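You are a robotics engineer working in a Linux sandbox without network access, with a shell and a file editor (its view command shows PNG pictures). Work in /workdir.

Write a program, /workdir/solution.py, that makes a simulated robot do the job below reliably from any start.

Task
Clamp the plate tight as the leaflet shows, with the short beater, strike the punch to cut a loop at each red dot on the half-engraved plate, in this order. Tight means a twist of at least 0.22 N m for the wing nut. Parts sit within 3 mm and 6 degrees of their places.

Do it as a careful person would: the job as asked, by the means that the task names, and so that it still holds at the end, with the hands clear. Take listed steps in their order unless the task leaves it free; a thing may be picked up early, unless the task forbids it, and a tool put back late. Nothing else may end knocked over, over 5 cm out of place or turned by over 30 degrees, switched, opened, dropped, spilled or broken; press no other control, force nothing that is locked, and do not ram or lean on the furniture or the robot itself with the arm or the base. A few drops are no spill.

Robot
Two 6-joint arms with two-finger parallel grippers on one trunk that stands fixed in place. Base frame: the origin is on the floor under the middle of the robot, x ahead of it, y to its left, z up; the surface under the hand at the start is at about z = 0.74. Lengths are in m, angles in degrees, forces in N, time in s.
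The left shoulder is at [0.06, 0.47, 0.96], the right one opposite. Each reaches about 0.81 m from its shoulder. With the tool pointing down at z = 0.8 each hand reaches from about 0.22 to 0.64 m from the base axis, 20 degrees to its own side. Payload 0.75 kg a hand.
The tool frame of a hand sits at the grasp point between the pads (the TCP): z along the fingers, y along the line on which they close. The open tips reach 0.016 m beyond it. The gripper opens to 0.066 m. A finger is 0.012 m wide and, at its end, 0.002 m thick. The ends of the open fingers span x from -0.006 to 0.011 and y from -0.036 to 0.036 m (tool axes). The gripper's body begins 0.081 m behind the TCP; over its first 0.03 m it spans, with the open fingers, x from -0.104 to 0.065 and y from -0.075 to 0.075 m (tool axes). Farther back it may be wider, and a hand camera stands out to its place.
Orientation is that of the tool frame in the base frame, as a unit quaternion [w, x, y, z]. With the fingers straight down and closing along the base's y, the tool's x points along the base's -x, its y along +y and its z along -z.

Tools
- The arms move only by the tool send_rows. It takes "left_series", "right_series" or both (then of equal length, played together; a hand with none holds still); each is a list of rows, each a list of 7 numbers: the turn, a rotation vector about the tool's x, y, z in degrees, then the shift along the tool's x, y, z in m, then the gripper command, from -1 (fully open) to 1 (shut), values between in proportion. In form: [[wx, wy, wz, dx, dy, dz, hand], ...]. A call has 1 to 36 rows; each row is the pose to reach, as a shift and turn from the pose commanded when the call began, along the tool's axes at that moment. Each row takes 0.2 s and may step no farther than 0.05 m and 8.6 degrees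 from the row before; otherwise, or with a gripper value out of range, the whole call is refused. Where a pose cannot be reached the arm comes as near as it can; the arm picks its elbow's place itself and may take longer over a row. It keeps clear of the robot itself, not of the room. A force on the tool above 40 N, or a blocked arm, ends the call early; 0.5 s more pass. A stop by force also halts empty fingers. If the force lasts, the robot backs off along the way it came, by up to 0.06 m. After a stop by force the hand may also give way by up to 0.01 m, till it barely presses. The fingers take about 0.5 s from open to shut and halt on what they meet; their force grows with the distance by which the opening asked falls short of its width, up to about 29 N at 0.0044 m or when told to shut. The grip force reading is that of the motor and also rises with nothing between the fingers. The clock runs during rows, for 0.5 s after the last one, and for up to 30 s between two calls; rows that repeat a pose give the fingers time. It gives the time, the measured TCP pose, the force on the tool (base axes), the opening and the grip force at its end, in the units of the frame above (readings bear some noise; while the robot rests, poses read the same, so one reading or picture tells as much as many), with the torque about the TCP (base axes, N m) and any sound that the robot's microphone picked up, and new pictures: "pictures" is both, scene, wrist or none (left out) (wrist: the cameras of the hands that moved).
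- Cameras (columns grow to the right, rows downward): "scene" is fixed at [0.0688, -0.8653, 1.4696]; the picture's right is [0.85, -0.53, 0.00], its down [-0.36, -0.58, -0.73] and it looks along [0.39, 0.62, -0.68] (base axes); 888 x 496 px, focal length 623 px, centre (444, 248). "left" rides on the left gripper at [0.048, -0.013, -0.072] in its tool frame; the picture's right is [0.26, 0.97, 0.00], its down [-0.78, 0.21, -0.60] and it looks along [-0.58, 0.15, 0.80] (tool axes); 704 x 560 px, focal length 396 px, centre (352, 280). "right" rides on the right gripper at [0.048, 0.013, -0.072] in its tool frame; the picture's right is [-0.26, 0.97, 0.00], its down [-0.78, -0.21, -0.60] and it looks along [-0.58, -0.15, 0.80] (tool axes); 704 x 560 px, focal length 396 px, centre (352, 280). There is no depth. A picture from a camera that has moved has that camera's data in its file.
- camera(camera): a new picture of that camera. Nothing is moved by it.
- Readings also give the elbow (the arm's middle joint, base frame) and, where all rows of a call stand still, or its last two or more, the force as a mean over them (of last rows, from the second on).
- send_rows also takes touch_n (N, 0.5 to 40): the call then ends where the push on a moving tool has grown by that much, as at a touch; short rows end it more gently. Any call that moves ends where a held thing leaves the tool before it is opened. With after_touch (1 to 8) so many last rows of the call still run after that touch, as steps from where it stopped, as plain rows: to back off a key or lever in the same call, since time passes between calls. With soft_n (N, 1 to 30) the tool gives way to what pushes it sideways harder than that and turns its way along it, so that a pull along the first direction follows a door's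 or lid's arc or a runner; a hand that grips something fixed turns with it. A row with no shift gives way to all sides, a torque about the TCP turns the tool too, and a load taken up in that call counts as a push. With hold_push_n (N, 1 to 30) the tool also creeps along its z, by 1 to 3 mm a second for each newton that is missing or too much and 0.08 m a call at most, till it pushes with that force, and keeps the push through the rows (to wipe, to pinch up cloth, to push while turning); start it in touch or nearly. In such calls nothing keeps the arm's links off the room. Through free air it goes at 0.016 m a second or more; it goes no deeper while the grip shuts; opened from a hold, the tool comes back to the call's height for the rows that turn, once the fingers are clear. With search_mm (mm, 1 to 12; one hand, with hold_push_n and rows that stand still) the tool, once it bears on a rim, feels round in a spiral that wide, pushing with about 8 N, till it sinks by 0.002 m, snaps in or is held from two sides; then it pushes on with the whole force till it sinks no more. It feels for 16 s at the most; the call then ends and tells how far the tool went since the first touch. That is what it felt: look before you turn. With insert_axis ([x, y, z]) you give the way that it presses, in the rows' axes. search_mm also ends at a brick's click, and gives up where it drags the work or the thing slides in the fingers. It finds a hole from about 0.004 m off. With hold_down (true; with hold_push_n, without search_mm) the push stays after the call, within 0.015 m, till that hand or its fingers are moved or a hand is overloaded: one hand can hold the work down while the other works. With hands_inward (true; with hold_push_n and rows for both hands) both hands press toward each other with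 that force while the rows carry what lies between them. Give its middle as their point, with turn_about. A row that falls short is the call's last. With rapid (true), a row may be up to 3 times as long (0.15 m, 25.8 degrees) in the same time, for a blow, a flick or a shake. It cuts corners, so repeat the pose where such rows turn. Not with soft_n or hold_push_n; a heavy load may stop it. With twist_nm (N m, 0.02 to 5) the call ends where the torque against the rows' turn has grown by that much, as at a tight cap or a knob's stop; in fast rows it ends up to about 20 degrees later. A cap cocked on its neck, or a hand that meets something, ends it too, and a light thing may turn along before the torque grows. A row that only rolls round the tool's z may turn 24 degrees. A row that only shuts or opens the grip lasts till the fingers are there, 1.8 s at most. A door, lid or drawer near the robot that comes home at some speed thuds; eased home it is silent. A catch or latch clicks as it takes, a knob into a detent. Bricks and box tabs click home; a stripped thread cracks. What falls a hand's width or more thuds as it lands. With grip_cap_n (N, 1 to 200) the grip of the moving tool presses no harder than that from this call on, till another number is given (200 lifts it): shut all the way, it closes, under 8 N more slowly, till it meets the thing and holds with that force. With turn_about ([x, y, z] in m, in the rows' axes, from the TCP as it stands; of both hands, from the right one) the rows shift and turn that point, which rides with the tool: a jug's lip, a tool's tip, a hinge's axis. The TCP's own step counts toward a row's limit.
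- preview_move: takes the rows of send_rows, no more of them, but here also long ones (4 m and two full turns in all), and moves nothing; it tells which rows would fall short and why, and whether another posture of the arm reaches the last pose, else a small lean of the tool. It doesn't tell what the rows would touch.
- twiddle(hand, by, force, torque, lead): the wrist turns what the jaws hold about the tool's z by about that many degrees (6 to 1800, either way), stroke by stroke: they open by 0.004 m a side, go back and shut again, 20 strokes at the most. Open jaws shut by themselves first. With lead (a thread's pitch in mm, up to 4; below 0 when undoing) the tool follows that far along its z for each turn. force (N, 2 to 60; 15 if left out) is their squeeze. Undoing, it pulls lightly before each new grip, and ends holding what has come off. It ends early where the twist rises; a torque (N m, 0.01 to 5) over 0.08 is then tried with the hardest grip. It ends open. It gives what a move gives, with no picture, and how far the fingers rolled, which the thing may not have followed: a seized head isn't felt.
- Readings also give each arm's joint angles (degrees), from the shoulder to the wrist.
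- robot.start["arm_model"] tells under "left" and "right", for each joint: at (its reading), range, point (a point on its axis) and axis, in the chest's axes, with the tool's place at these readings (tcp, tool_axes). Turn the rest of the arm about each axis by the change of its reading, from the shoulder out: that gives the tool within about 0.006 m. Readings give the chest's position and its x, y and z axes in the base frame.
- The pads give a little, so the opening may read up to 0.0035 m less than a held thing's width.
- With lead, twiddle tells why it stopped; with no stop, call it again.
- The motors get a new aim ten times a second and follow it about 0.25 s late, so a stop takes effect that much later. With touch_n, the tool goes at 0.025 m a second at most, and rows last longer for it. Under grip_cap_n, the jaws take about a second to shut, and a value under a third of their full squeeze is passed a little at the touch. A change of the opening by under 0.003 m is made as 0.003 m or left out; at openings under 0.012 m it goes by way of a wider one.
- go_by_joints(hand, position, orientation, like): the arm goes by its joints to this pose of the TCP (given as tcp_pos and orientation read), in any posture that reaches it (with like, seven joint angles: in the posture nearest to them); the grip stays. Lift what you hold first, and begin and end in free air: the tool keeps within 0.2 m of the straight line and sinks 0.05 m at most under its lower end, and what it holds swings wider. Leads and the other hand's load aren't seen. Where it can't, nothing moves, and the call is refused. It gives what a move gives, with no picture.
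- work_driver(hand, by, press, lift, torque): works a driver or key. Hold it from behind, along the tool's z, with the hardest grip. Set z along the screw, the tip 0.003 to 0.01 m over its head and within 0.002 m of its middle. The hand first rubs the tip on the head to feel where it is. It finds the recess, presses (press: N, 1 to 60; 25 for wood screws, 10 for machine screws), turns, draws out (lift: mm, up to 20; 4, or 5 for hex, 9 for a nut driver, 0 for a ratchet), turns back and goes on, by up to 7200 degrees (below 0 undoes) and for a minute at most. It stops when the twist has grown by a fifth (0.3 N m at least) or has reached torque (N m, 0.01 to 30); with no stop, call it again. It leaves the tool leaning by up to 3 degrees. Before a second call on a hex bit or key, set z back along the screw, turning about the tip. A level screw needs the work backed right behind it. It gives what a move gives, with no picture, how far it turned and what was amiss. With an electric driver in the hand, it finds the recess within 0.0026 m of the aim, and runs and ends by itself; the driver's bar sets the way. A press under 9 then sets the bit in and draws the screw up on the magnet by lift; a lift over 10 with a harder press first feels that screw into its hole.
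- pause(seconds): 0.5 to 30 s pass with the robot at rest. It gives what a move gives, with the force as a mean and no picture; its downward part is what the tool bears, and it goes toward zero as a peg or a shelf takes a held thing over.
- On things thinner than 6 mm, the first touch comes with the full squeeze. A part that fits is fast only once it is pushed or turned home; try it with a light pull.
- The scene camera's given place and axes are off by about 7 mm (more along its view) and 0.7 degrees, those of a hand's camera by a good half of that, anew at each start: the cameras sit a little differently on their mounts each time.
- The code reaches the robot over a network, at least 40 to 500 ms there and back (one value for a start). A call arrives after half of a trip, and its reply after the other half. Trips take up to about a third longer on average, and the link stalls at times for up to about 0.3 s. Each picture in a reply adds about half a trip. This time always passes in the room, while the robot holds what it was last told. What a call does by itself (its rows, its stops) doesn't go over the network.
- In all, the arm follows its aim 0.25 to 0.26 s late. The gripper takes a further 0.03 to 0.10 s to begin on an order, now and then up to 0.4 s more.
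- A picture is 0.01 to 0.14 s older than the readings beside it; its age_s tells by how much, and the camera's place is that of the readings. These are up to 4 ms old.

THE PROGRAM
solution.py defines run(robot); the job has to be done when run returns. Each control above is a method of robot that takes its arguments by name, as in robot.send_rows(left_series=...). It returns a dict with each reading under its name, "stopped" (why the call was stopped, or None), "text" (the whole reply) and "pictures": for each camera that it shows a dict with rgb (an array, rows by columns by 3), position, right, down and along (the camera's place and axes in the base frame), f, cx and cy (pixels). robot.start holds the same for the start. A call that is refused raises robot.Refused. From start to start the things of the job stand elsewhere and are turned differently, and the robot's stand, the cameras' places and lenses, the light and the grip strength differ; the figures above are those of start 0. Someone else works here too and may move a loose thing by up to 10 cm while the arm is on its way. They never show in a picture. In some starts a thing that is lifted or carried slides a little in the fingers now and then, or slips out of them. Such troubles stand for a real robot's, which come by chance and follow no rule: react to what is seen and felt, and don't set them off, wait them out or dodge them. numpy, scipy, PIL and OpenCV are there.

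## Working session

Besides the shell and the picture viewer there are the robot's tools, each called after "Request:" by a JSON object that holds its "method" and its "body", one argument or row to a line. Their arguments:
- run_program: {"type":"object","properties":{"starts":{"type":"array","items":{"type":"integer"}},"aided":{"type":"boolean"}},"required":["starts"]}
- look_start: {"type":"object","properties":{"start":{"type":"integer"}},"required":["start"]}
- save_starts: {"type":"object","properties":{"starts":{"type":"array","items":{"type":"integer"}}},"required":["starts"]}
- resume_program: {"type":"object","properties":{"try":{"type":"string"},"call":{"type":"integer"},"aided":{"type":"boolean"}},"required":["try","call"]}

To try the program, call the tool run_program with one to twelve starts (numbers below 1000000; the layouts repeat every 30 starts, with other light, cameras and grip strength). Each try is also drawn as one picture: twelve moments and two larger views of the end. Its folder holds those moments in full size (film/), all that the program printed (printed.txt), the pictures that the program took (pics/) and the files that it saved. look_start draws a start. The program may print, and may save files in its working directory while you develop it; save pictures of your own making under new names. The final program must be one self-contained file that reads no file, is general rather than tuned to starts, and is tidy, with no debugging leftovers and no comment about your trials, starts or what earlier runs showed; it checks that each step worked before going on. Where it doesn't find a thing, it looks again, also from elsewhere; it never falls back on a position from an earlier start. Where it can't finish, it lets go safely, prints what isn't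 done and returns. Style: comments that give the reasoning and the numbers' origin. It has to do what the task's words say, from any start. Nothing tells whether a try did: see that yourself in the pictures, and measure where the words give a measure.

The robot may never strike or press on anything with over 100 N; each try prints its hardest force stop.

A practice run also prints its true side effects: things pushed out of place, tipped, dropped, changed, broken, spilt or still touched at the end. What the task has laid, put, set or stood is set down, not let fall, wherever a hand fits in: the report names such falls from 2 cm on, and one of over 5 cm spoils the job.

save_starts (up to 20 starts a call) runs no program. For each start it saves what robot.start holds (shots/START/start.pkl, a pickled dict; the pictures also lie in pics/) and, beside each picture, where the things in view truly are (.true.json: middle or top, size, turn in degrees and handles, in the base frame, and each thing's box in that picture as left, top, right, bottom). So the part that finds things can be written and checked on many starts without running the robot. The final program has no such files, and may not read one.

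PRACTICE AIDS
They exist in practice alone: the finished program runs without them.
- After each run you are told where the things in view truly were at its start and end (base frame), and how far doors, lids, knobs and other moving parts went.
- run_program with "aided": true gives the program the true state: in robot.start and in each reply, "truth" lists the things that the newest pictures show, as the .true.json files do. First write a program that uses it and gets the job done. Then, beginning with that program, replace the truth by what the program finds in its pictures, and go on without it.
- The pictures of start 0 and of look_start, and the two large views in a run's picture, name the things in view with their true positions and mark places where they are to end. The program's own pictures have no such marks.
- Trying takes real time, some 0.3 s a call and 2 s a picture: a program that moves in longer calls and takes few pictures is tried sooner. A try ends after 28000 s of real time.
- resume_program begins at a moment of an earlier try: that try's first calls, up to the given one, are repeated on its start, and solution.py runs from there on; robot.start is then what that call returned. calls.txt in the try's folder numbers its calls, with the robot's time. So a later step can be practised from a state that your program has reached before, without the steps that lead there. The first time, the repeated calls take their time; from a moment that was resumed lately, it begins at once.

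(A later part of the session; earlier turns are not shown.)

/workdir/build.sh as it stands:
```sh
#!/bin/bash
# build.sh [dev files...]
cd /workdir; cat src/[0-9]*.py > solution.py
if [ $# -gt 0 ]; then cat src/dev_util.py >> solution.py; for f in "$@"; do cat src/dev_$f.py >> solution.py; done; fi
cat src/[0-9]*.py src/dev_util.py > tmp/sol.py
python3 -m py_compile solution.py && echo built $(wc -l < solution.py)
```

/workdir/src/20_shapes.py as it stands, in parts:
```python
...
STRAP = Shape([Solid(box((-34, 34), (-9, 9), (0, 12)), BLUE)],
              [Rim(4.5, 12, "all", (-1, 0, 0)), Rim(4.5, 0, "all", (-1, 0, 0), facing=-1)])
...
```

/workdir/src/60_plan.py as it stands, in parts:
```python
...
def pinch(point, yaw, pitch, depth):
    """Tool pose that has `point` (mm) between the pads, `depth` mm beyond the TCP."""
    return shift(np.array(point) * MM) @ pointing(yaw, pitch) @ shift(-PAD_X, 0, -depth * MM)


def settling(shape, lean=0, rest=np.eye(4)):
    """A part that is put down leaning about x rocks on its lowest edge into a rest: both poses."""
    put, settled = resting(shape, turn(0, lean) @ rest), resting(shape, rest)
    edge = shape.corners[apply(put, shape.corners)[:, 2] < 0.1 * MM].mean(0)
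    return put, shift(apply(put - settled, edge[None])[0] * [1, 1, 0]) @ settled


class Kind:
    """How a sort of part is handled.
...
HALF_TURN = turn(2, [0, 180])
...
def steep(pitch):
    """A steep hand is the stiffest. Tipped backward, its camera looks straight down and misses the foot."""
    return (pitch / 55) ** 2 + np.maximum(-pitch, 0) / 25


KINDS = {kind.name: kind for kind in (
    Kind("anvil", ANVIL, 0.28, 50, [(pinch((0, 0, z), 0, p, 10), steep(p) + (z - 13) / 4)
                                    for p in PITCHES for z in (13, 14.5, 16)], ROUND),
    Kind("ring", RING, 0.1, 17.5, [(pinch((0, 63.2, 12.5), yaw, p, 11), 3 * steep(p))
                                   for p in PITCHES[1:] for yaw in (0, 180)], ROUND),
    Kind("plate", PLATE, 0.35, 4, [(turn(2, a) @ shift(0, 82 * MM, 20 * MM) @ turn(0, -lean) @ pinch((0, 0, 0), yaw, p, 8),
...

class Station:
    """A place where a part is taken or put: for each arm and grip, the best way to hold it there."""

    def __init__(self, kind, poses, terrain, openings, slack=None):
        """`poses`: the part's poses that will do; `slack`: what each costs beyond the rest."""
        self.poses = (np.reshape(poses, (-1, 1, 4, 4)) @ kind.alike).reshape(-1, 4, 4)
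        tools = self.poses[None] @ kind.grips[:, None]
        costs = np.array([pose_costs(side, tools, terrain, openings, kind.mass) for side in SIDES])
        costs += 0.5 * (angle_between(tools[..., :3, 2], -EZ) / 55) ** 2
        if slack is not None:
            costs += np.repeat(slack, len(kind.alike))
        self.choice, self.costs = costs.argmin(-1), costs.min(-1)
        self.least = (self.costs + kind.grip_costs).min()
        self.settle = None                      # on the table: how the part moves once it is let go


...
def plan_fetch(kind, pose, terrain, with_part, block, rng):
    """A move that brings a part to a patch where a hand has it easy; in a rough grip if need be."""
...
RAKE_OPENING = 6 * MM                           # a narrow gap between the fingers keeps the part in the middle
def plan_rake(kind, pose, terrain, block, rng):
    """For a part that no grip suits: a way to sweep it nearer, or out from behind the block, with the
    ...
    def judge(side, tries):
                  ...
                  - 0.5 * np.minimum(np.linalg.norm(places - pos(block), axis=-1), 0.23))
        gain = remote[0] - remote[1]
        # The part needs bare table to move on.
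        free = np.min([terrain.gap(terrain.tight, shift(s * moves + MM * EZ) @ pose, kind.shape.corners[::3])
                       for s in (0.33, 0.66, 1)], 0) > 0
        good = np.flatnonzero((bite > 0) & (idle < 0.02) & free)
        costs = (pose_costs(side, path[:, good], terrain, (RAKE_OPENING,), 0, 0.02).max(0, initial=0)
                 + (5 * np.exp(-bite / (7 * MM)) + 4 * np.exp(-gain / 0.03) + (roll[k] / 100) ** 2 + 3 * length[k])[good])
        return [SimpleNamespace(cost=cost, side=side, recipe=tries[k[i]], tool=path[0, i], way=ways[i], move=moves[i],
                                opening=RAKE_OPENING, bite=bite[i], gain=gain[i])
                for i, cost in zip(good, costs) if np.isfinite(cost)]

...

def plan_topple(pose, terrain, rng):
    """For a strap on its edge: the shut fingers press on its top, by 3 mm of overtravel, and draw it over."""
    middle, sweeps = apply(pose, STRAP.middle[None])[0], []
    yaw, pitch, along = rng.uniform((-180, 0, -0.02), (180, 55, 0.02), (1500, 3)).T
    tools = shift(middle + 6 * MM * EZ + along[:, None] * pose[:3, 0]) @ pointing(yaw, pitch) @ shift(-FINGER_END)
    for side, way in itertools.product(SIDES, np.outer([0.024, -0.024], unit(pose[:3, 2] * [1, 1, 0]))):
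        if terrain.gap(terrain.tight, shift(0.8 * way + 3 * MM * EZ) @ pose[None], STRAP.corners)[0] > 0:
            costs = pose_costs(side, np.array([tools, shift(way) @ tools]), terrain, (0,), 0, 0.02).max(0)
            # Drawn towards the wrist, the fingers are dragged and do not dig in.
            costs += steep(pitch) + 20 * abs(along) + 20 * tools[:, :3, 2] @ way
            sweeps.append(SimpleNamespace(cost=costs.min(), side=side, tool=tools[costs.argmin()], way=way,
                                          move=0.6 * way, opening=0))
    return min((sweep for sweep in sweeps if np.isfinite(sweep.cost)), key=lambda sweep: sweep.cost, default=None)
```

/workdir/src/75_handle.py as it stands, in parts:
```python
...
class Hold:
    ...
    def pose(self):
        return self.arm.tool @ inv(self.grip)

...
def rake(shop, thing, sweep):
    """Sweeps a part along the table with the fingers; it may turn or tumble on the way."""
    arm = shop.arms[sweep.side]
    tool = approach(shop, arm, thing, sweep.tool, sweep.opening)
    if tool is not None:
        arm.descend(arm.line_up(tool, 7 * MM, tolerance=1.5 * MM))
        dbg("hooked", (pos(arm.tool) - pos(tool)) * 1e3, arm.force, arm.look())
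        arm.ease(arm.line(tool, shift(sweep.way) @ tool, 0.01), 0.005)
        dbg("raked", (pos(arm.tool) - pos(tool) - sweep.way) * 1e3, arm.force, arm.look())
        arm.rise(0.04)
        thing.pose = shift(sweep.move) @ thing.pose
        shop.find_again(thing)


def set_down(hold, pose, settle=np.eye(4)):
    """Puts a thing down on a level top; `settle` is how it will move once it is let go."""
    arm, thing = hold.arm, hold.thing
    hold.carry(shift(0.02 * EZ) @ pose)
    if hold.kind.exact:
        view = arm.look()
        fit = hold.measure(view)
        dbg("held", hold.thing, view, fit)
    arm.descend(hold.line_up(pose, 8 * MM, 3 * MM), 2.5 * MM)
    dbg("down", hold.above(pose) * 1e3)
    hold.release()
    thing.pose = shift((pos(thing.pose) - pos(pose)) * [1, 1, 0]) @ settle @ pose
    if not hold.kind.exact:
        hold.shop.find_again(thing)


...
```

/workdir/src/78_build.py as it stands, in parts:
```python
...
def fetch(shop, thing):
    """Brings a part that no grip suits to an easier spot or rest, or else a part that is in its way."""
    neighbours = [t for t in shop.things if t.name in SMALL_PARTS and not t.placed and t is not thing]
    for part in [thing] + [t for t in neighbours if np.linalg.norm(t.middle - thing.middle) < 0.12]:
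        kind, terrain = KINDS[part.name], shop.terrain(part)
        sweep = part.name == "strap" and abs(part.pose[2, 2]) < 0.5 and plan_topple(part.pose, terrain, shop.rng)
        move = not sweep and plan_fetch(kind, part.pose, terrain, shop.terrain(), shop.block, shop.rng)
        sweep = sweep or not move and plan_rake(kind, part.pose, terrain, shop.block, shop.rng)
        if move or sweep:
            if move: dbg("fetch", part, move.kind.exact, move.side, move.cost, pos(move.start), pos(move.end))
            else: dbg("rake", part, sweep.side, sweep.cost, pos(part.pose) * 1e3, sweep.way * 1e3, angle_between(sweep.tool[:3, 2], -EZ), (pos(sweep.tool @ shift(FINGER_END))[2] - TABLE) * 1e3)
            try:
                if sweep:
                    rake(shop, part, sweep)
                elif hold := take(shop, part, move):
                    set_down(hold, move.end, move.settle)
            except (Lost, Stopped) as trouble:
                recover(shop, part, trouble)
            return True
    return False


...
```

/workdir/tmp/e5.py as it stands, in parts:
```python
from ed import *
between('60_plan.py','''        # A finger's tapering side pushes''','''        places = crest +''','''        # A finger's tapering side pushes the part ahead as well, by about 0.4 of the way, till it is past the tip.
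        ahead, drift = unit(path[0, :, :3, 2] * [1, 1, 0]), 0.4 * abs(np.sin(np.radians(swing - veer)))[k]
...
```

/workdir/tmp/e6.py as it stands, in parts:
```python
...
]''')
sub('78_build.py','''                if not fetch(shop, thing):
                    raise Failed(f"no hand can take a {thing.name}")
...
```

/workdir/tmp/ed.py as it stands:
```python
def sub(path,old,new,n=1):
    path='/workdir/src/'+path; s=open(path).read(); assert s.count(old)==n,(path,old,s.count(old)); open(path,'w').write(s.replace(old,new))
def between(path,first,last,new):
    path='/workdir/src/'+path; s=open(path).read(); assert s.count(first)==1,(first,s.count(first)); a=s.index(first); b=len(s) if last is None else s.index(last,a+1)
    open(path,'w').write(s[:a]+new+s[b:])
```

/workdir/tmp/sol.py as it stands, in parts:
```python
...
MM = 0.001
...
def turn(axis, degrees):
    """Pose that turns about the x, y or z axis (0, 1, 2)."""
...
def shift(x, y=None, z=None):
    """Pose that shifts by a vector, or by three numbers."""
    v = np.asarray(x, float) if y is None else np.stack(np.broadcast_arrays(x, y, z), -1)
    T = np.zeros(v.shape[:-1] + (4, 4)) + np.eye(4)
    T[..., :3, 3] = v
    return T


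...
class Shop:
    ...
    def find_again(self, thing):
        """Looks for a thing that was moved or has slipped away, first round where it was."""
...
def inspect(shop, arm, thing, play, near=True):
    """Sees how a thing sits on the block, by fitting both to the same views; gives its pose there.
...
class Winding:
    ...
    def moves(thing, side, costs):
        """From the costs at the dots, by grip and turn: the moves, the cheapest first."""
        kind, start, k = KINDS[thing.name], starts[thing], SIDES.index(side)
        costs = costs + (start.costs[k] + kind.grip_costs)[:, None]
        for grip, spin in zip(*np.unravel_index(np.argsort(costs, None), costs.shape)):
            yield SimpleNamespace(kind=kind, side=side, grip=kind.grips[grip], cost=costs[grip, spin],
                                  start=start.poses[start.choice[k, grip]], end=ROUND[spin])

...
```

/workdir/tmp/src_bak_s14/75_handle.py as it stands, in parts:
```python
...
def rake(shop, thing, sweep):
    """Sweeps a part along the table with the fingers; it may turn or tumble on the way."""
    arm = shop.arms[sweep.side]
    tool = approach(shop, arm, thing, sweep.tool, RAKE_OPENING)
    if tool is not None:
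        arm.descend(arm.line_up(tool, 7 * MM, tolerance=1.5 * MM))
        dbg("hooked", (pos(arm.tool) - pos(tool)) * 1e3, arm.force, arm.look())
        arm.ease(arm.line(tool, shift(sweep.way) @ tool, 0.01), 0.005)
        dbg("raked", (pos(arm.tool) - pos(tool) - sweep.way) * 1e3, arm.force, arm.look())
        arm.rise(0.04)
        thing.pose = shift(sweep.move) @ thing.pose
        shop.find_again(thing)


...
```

```bash
cd /workdir && cat src/40_arm.py && cat src/90_run.py src/dev_r.py
```

```text
# ----------------------------------------------------------------------------------------------
# Moving an arm. Plans are in true joint angles; the motors read these less the calibrated
# offsets, and are commanded that much further as their friction will hold them back.
# ----------------------------------------------------------------------------------------------

SHOULDER_JOINT = np.array([0, 1.0, 0, 0, 0, 0])


def quaternion_pose(p, q):
    T = shift(p)
    T[:3, :3] = Rotation.from_quat([*q[1:], q[0]]).as_matrix()
    return T


class Arm:
    def __init__(self, robot, side):
        self.robot, self.side = robot, side
        self.offsets = np.zeros(6)
        self.hold, self.load = None, 0.0        # what is in the hand, and its mass in kg
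        self.grip = -1.0
        self.learned = np.zeros((2, 6))         # lag beyond the model, going up and going down
        self.read(robot.start)
        picture = robot.start["pictures"][side]
        camera = shift(picture["position"])
        axes = np.array([picture[k] for k in ("right", "down", "along")]).T
        camera[:3, :3] = Rotation.from_matrix(axes).as_matrix()
        self.nominal_mount = inv(self.reported) @ camera
        self.mount = self.nominal_mount.copy()
        self.rebase(self.reported, self.motors)

    def rebase(self, command, command_q, adrift=True):
        self.command, self.command_q = command, command_q.copy()
        self.aim = self.q                       # the posture that the command is meant to give
        self.way = np.zeros(6)                  # the way each joint last went
        self.adrift = adrift                    # whether the robot's own command may differ from this one

    # -- readings --

    def read(self, reply):
        self.reply, s = reply, self.side
        self.reported = quaternion_pose(reply[s + "_tcp_pos"], reply[s + "_orientation"])
        self.opening, self.force = reply[s + "_gripper_width"], np.array(reply[s + "_ft_force"])
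        self.twist = self.reported[:3, 2] @ reply[s + "_ft_torque"]     # N m about the fingers' axis
        # The angles are rounded to 0.1 degrees, which is 1 mm at the tool; the pose refines them.
        q = np.delete(reply[s + "_joint angles"], 2) * JOINT_SIGN[s]
        T = fk(s, q)
        miss = np.r_[pos(self.reported) - pos(T), untwist(self.reported @ inv(T))[3:]]
        weight = 1 / np.array([1e-4] * 3 + [1e-3] * 3)
        J = jacobian(s, q) * weight[:, None]
        self.motors = q + np.linalg.solve(J.T @ J + np.eye(6) / 0.05 ** 2, J.T @ (miss * weight))

    @property
    def q(self):
        return self.motors + self.offsets

    @property
    def tool(self):
        return fk(self.side, self.q)

    def look(self):
        """A picture with the arm at rest."""
        self.view = View(self, self.send([self.command], pictures="wrist")["pictures"][self.side])
        return self.view

    # -- commands --

    def call(self, control, **arguments):
        try:
            self.read(control(**arguments))
        except self.robot.Refused as refusal:
            self.adrift = True
            raise Stopped(str(refusal)) from refusal
        if self.reply["stopped"]:
            # After a stop the robot takes a measured pose as its command.
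            self.rebase(self.reported, self.motors)
            raise (Lost if "left the tool" in self.reply["stopped"] else Stopped)(self.reply["stopped"])

    def neutral(self, q):
        """The command under which the joints stay at a posture, with their friction to spare both ways."""
        return q - self.offsets - (self.lag(q, np.ones(6)) + self.lag(q, -np.ones(6))) / 2

    def anchor(self, q):
        """Goes to a posture by an absolute command. Rows count from the robot's last command, which it
        changes without saying to what after a stop or at the end of its reach."""
        command_q = self.neutral(q)
        T = fk(self.side, command_q)
        x, y, z, w = Rotation.from_matrix(T[:3, :3]).as_quat().tolist()
        like = np.insert(q * JOINT_SIGN[self.side], 2, 0).tolist()
        self.call(self.robot.go_by_joints, hand=self.side, position=pos(T).tolist(), orientation=[w, x, y, z], like=like)
        self.rebase(T, command_q, False)

    def send(self, poses, **options):
        """Commands these poses, one a row, in as many calls as it takes."""
        for first in range(0, len(poses), 36):
            batch = poses[first:first + 36]
            steps = untwist(inv(self.command) @ np.array(batch))
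            rows = np.c_[np.degrees(steps[:, 3:]), steps[:, :3], np.full(len(batch), self.grip)]
            self.call(self.robot.send_rows, **{self.side + "_series": rows.tolist()}, **options)
            self.command = batch[-1]
        return self.reply

    def lag(self, q, way):
        """Degrees by which each motor comes to rest off its command, going one way or the other.

        Measured in slow moves through free air; it grows with the torque that a joint bears.
        """
        g = gravity_torque(self.side, q, self.load)
        up = [-0.13, 0.085 * g[1] - 0.4, -0.15, 0.5 * g[3] - 0.15, 0.5 * g[4] - 0.1, -0.1]
        down = [0.15, 0.24 * g[1] + 0.6, 0.15 * g[2], 0.5 * g[3] + 0.15, 0.5 * g[4] + 0.28, 0.1]
        return np.where(way > 0, up + self.learned[0], down + self.learned[1])

    def rows(self, first, last, rapid=False):
        """Poses from one command to the next. A row may step 0.05 m and 8.6 degrees, or 24 if it only
        rolls; a rapid one thrice that."""
        span = untwist(inv(fk(self.side, first)) @ fk(self.side, last))
        most = 8.2 if (last - first)[:5].any() else 23
        share = max(np.linalg.norm(span[:3]) / 0.047, np.degrees(np.linalg.norm(span[3:])) / most)
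        return list(fk(self.side, np.linspace(first, last, int(share / (3 if rapid else 1)) + 2)[1:]))

    def drive(self, q, path, speed, hold=1, **options):
        """Commands the way from posture q through others, at so many metres a row at the most."""
        command_q, way, poses = self.command_q, self.way, [self.command]
        for goal in path:
            change = goal - q
            moves = abs(change) > 0.03          # a third of an encoder step
            way = np.where(moves, np.sign(change), way)
            span = np.linalg.norm(pos(fk(self.side, q)) - pos(fk(self.side, goal)))
            rows, share = np.ceil(max(span / speed, abs(change).max() / speed / 400, 1)), 0.0
            while share < 0.999:
                step = 1 / rows
                if change[1] < -0.03 and not options.get("rapid"):
                    # A shoulder that is asked to lift faster than it can trips the force stop.
                    step = min(step, max(2 * lifting_reserve(self.side, q + change * share, self.load), 0.6) / -change[1])
                share = min(share + step, 1)
                via = q + change * share
                aim = np.where(moves, via - self.offsets - self.lag(via, way), command_q)
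                poses += self.rows(command_q, aim, options.get("rapid"))
                command_q = aim
            q = np.where(moves, goal, q)
        self.send(poses[1:] + poses[-1:] * hold, **options)
        self.command_q, self.way, self.aim = command_q, way, q

    def follow(self, path, speed=0.04, **options):
        """Moves through postures in free air."""
        if self.adrift:
            with contextlib.suppress(Stopped):
                before = self.q
                self.anchor(self.q)
                dbg("anchor", self.q - before)
        leg = path[-1] - ([self.q] + list(path))[-2]
        self.drive(self.q, path, speed, **options)
        self.adrift = np.linalg.norm(pos(self.tool - fk(self.side, self.aim))) > 12 * MM
        if self.adrift: dbg("ADRIFT", self.side, speed, self.q - self.aim, self.q.round())
        # Only slow last legs show the friction; fast ones overshoot.
        if speed <= 0.015 and not self.adrift:
            miss = np.clip(self.q - self.aim, -0.5, 0.5) * (abs(leg) > 0.4) * 0.35
            self.learned = np.clip(self.learned + [miss * (self.way > 0), miss * (self.way < 0)], -0.8, 0.8)

    def ease(self, path, speed=0.004, **options):
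        """Slow moves in or near contact. They go on from the last aim and not from the readings,
        so the soft joints give way to what the hand meets."""
        self.drive(self.aim, path, speed, **options)

    def relax(self):
        """Takes the strain off whatever the hand touches: the joints are told to stay where they are."""
        q, command_q = self.q, self.neutral(self.q)
        self.send(self.rows(self.command_q, command_q))
        self.command_q, self.aim, self.way = command_q, q, np.zeros(6)

    def stir(self, radius):
        """Draws a small circle with waist and wrist, while shoulder and elbow keep their push. The more
        level the hand, the flatter the circle, since the wrist would only bob it up and down."""
        share = np.array([0.3, 0, 0, 1, 1, 0])
        slopes = jacobian(self.side, self.aim)[:3] * share * [[1], [1], [0.7]]
        steer = share[:, None] * np.linalg.pinv(np.r_[slopes, 0.2 * MM * np.eye(6)])[:, :2]
        middle = self.aim
        self.ease([middle + steer @ polar(radius, a) for a in range(0, 361, 45)] + [middle], 0.01)

    def dipped(self, q, depth):
        """The posture in which the shoulder alone has taken the tool down by so much."""
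        return q + SHOULDER_JOINT * depth / -jacobian(self.side, q)[2, 1]

    def descend(self, landing, beyond=0.0, speed=0.003):
        """Comes down to a posture by the shoulder, and is told to go `beyond` it. Small steps first
        take up the friction, which varies by several millimetres; the rest is then followed exactly."""
        start, drop = self.tool[2, 3], self.tool[2, 3] - fk(self.side, landing)[2, 3]
        # The first step starts from the present command, or half a degree short of where the shoulder should give.
        expected = self.lag(self.q, np.ones(6))[1]
        spare = (self.motors - self.command_q)[1] - expected if self.way[1] > 0 else 0.5
        self.aim = self.q - SHOULDER_JOINT * spare
        for _ in range(8):
            self.ease([self.dipped(self.aim, 2.5 * MM)], speed)
            if start - self.tool[2, 3] > MM:
                break
        dbg("descend", _, spare, (self.q - self.aim)[1], (start - self.tool[2, 3]) * 1e3, drop * 1e3)
        self.ease([self.dipped(self.aim, max(drop - start + self.tool[2, 3], 0) + beyond)], speed)
        short = drop - start + self.tool[2, 3]
        if short > 1.5 * MM and not beyond:
            self.ease([self.dipped(self.aim, min(short, 6 * MM))], speed)

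    def line_up(self, T, height, point=np.zeros(3), tolerance=0.6 * MM):
        """Gets ready to come down onto a pose by the shoulder alone; gives the posture down there.

        The shoulder moves smoothly, but the other joints stick and then jump by half a degree,
        some 2 mm at the tool. So they are set beforehand: the wrist is drawn back and brought up
        again till the shoulder's arc takes `point` (tool frame) through its place.
        """
        ideal = posture(self.side, T, self.q, point)
        change = self.dipped(ideal, -height) - self.q
        change *= abs(change) > [0.3, 0.15, 0.7, 2, 2, 2]
        if change.any():
            self.follow([self.q + change], 0.01)

        def askew(q):
            return np.degrees(np.linalg.norm(untwist(fk(self.side, q) @ inv(fk(self.side, ideal)))[3:]))

        for attempt in range(8):
            landing = posture(self.side, T, self.q, point, keep=(0, 2, 3, 4, 5))
            miss = np.linalg.norm(pos((fk(self.side, landing) - T) @ shift(point)))
            better = posture(self.side, T, self.q, point, keep=(0, 2))
            if askew(better) > 2.5:             # the wrist of a level hand cannot make up for the elbow
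                better = posture(self.side, T, self.q, point, keep=(0,))
            change = self.dipped(better, -height) - self.q
            if attempt == 7 or (miss < tolerance * (1 + attempt / 6) and (askew(landing) < 1.2 or abs(change[2:]).max() < 1)):
                dbg("line_up", attempt, miss * 1e3, askew(landing))
                return landing
            moves = abs(change) > [1, 0, 0.1, 0.1, 0.1, 0.4]
            # The shoulder joins in only where the hand would otherwise end up too low.
            moves[1] = change[1] < self.dipped(self.q, -height / 2)[1] - self.q[1]
            self.follow([self.q + (change - [0, 0.5, 0.8, 1.1, 1.1, 1.1]) * moves, self.q + change * moves], 0.008)

    def line(self, start, end, step=0.015, **how):
        """Postures along a straight line between two tool poses, without the first."""
        span = np.r_[pos(end) - pos(start), untwist(end @ inv(start))[3:]]
        n = int(max(np.linalg.norm(span[:3]) / step, np.degrees(np.linalg.norm(span[3:])) / 10)) + 1
        path = [self.q]
        for k in range(1, n + 1):
            path.append(posture(self.side, about(pos(start), twist(span * k / n)) @ start, path[-1], **how))
        return path[1:]

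    def rise(self, height, speed=0.012):
        self.follow(self.line(self.tool, shift(height * EZ) @ self.tool, 0.01), speed)

    def open_to(self, opening):
        """Sets the fingers' opening for the moves that follow."""
        self.grip = float(np.clip(1 - 2 * opening / MAX_OPENING, -1, 1))

    def set_grip(self, opening, **options):
        """Opens or shuts the fingers with the arm at rest."""
        self.open_to(opening)
        self.send([self.command] * 3, **options)


# ----------------------------------------------------------------------------------------------
# The job
# ----------------------------------------------------------------------------------------------

def let_go(shop):
    """Puts back whatever the hands hold, and takes them out of the way."""
    for arm in sorted(2 * list(shop.arms.values()), key=lambda arm: arm is shop.waiting):
        try:
            if arm.hold and arm.hold.thing.name == "punch":
                return_punch(arm.hold, arm.hold.origin)
            elif arm.hold:
                put_back(arm.hold)
            shop.park(arm)
        except Failed as trouble:
            get_clear(shop, trouble)


def run(robot):
    shop, places = Shop(robot), leaflet_places()
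    to_do = ["put the clamp together", "tighten the wing nuts", "cut the loops and put the tools back"]
    try:
        shop.survey()
        fetch_early(shop, places)
        for place in places:
            fit_part(shop, place)
        to_do.pop(0)
        tighten_clamp(shop, places)
        to_do.pop(0)
        Chasing(shop).finish()
        to_do.pop(0)
    except Failed as trouble:
        dbg("GIVE UP", trouble)
        note("giving up:", trouble)
    let_go(shop)
    note("not done: " + "; ".join(to_do) if to_do else "done")

import traceback
_run,_fit,_tight,_fe,_let=run,fit_part,tighten_clamp,fetch_early,let_go
EXPERIMENT=False; WINDINGS=[]; _wi=Winding.__init__
def _w(s,*a): _wi(s,*a); WINDINGS.append(s)
Winding.__init__=_w
def fetch_early(shop,p): save_state(shop,'cal'); _fe(shop,p); save_state(shop,'fetched')
def fit_part(shop,p):
    _fit(shop,p); save_state(shop,'p%d'%(sum(t.placed for t in shop.things)-1))
def tighten_clamp(shop,n): _tight(shop,n); save_state(shop,'tight')
def let_go(shop):
    save_state(shop,'last')
    if not any(a.hold for a in shop.arms.values()) and all(t.placed for t in shop.named('nut')):
        L=shop.arms['left']; L.open_to(MAX_OPENING); dbg('end',*shop.peek(L,apply(shop.named('plate')[0].pose,DOTS)[1],.2))
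        if EXPERIMENT and 'truth' in L.reply and len(WINDINGS)==3:
            dbg('straps',tru(shop,L,'strap'))
            for w in WINDINGS[:2]:
                w.sight(); dbg('before',tru(shop,w.arm,'strap',w.nut.middle))
                w.under.pose=w.under.pose@turn(2,skew_of(shop,w.under)+5); straighten(shop,w.under); w.sight(); dbg('after',w.stroke()); w.arm.rise(.03); w.sight()
    _let(shop)
def run(robot):
    try: _run(Counting(robot))
    except Exception: LOG(traceback.format_exc()); raise
```

```bash
cd /workdir/tmp && grep -n "STRAP" ../src/20_shapes.py ../src/55_search.py ../src/70_shop.py && python3 - <<'E'
from ed import *
import inspect,ed
print(inspect.getsource(ed))
E
grep -n "def resting" -A8 ../src/*.py
```

```text
../src/20_shapes.py:146:STRAP = Shape([Solid(box((-34, 34), (-9, 9), (0, 12)), BLUE)],
../src/55_search.py:45:    Look("strap", 3, STRAP, (-0.41, -0.43, 0.16), 180),
../src/55_search.py:52:    Look("strap", 1, STRAP, (-0.41, -0.43, 0.16), 180, turn(0, 90)),
def sub(path,old,new,n=1):
    path='/workdir/src/'+path; s=open(path).read(); assert s.count(old)==n,(path,old,s.count(old)); open(path,'w').write(s.replace(old,new))
def between(path,first,last,new):
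    path='/workdir/src/'+path; s=open(path).read(); assert s.count(first)==1,(first,s.count(first)); a=s.index(first); b=len(s) if last is None else s.index(last,a+1)
    open(path,'w').write(s[:a]+new+s[b:])

../src/55_search.py:14:def resting(shape, T=np.eye(4)):
../src/55_search.py-15-    """The turn T, with the shape's middle over the origin and its lowest point at height zero."""
../src/55_search.py-16-    T = shift(-apply(T, shape.middle[None])[0]) @ T
../src/55_search.py-17-    return shift(0, 0, -apply(T, shape.corners)[:, 2].min()) @ T
../src/55_search.py-18-
../src/55_search.py-19-
../src/55_search.py-20-class Look:
../src/55_search.py-21-    """How a sort of thing is recognised.
../src/55_search.py-22-
```

```bash
cd /workdir/tmp && sed -n 140,152p ../src/20_shapes.py && python3 - <<'E'
from ed import *
between('60_plan.py','\n\ndef plan_topple',None,'')
sub('60_plan.py',''' move=moves[i],
                                opening=RAKE_OPENING, bite''',''' move=moves[i],
                                bite''')
sub('60_plan.py',''')}


class Station:''',''')}
# A strap that stands on its edge is taken by its upper 6 mm and let go leaning; from 34 degrees on it falls flat.
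STRAP_ON_EDGE = Kind("strap", STRAP, 0.05, 12,
                     [(shift(STRAP.middle) @ turn(0, -90) @ pinch((x, 0, 6), yaw, p, 13), steep(p) + (x / 25) ** 2)
                      for p in PITCHES for x in (-18, -9, 0, 9, 18) for yaw in (0, 180)], HALF_TURN,
                     [settling(STRAP, 45)])
STRAP_ON_EDGE.loose = 28 * MM                   # the lower finger has to get out from under it


class Station:''')
sub('75_handle.py','sweep.tool, sweep.opening)','sweep.tool, RAKE_OPENING)')
sub('78_build.py','''        kind, terrain = KINDS[part.name], shop.terrain(part)
        sweep = part.name == "strap" and abs(part.pose[2, 2]) < 0.5 and plan_topple(part.pose, terrain, shop.rng)
        move = not sweep and plan_fetch(kind, part.pose, terrain, shop.terrain(), shop.block, shop.rng)
        sweep = sweep or not move and plan_rake(kind, part.pose, terrain, shop.block, shop.rng)
''','''        kind = STRAP_ON_EDGE if part.name == "strap" and abs(part.pose[2, 2]) < 0.5 else KINDS[part.name]
        terrain = shop.terrain(part)
        move = plan_fetch(kind, part.pose, terrain, shop.terrain(), shop.block, shop.rng)
        sweep = not move and plan_rake(kind, part.pose, terrain, shop.block, shop.rng)
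''')
sub('75_handle.py','''    if not hold.kind.exact:
        hold.shop.find_again(thing)''','''    if hold.kind is not KINDS.get(thing.name, hold.kind):       # it may have landed any way round
        hold.shop.find_again(thing)''')
E
cd .. && ./build.sh p && grep -n "Kind(" src/8*.py
```

```text
DOT_CIRCLE, DOT_ANGLES, PLATE_FLOOR = 52, (154, 180, 206), 9
DOTS = np.array([[*polar(DOT_CIRCLE, a), PLATE_FLOOR] for a in DOT_ANGLES]) * MM
PLATE = Shape([Solid(lathe([(74, 0), (80, 8), (85.5, 26), (84, 28)], n=72))],
              [Rim(85.1, 26.4, "all", (0.7, 0, 0.6)), Rim(82.6, 26.4, "all", (-0.7, 0, -0.3))]
              + [Rim(3, PLATE_FLOOR, "all", (0, 1, -0.5), polar(DOT_CIRCLE, a)) for a in DOT_ANGLES],
              outlined=[], hollow=(77, PLATE_FLOOR))
STRAP = Shape([Solid(box((-34, 34), (-9, 9), (0, 12)), BLUE)],
              [Rim(4.5, 12, "all", (-1, 0, 0)), Rim(4.5, 0, "all", (-1, 0, 0), facing=-1)])
WING_OUTLINE = ((6.8, 2.5), (16.2, 6.4), (20.8, 14), (20.2, 21.7), (19.2, 24.2), (15.9, 25.5), (12, 24.6), (6.9, 11))
NUT = Shape([Solid(lathe([(9.7, 0), (7.8, 10.8)], n=32), GOLD)]
            + [Solid([(s * x, y, z) for x, z in WING_OUTLINE for y in (-2.3, 2.3)], GOLD) for s in (1, -1)])
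BEATER = Shape([Solid(np.concatenate([beater_section(*s) for s in sections]), BROWN) for sections in (
    ((125, 27.3, 44.3, 10, 5.5), (123.3, 27.3, 44.3, 10, 1.7), (119, 27.3, 44.3, 10), (68, 26.5, 43.3, 10),
built 3179
src/80_screw.py:24:STRAP_END = Kind("strap", STRAP, 0, 18, [(pinch((-28, 0, 8), 0, p, 11), steep(p)) for p in PITCHES], HALF_TURN)
src/85_strike.py:9:KINDS["punch"] = Kind("punch", PUNCH, 0.1, 11.6,
src/85_strike.py:14:FALLEN_PUNCH = Kind("punch", PUNCH, 0.1, 12, [(pinch((0, 0, 75), 0, p, d), abs(p - 70) / 15 + (d - 11) / 2)
src/85_strike.py:16:KINDS["beater"] = Kind("beater", BEATER, 0.3, 46,
```

Request:
{"method": "resume_program", "body": {
  "try": "071_start143",
  "call": 363,
  "aided": true
}}

```text
start 143: the program ran to its end; ended at 837 s after 41 calls; force stops 0; side effects: none; picture: runs/082_start143/film.png
truly, at the start (base frame, m): round anvil middle [0.383, 0.42, 0.749], turned -1.0 degrees; leather ring middle [0.576, 0.287, 0.749], turned -87.0 degrees; half-engraved plate middle [0.378, 0.272, 0.754], turned -172.0 degrees; heel post middle [0.472, -0.21, 0.76], turned 13.0 degrees; clamp strap middle [0.544, -0.166, 0.746], turned -90.0 degrees; heel post middle [0.621, -0.263, 0.76], turned 17.0 degrees; clamp strap middle [0.625, -0.17, 0.746], turned 83.0 degrees; clamp strap middle [0.412, -0.257, 0.746], turned -40.0 degrees; wing nut middle [0.41, -0.152, 0.747], turned -86.0 degrees; wing nut middle [0.683, -0.151, 0.747], turned 76.0 degrees; wing nut middle [0.52, -0.307, 0.747], turned -133.0 degrees; short beater middle [0.65, -0.437, 0.762], turned 175.0 degrees; teal punch middle [0.529, 0.442, 0.806], turned -118.0 degrees
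truly, at the end (base frame, m): leather ring middle [0.505, 0.041, 0.779], turned -116.0 degrees; half-engraved plate middle [0.504, 0.041, 0.796], turned -89.0 degrees; heel post middle [0.438, 0.157, 0.79], turned -84.0 degrees; clamp strap middle [0.544, -0.166, 0.746], turned -90.0 degrees; heel post middle [0.438, -0.077, 0.79], turned 41.0 degrees; clamp strap middle [0.625, -0.17, 0.746], turned 83.0 degrees; heel post middle [0.64, 0.04, 0.79], turned 105.0 degrees; clamp strap middle [0.349, -0.16, 0.746], turned 34.0 degrees; wing nut middle [0.41, -0.152, 0.747], turned -86.0 degrees; wing nut middle [0.656, -0.182, 0.747], turned 82.0 degrees; wing nut middle [0.52, -0.307, 0.747], turned -133.0 degrees; short beater middle [0.65, -0.437, 0.762], turned 175.0 degrees; teal punch middle [0.529, 0.442, 0.806], turned -118.0 degrees; punch stand middle [0.531, 0.443, 0.761], turned -118.0 degrees
trouble: the strap is not where it was
```

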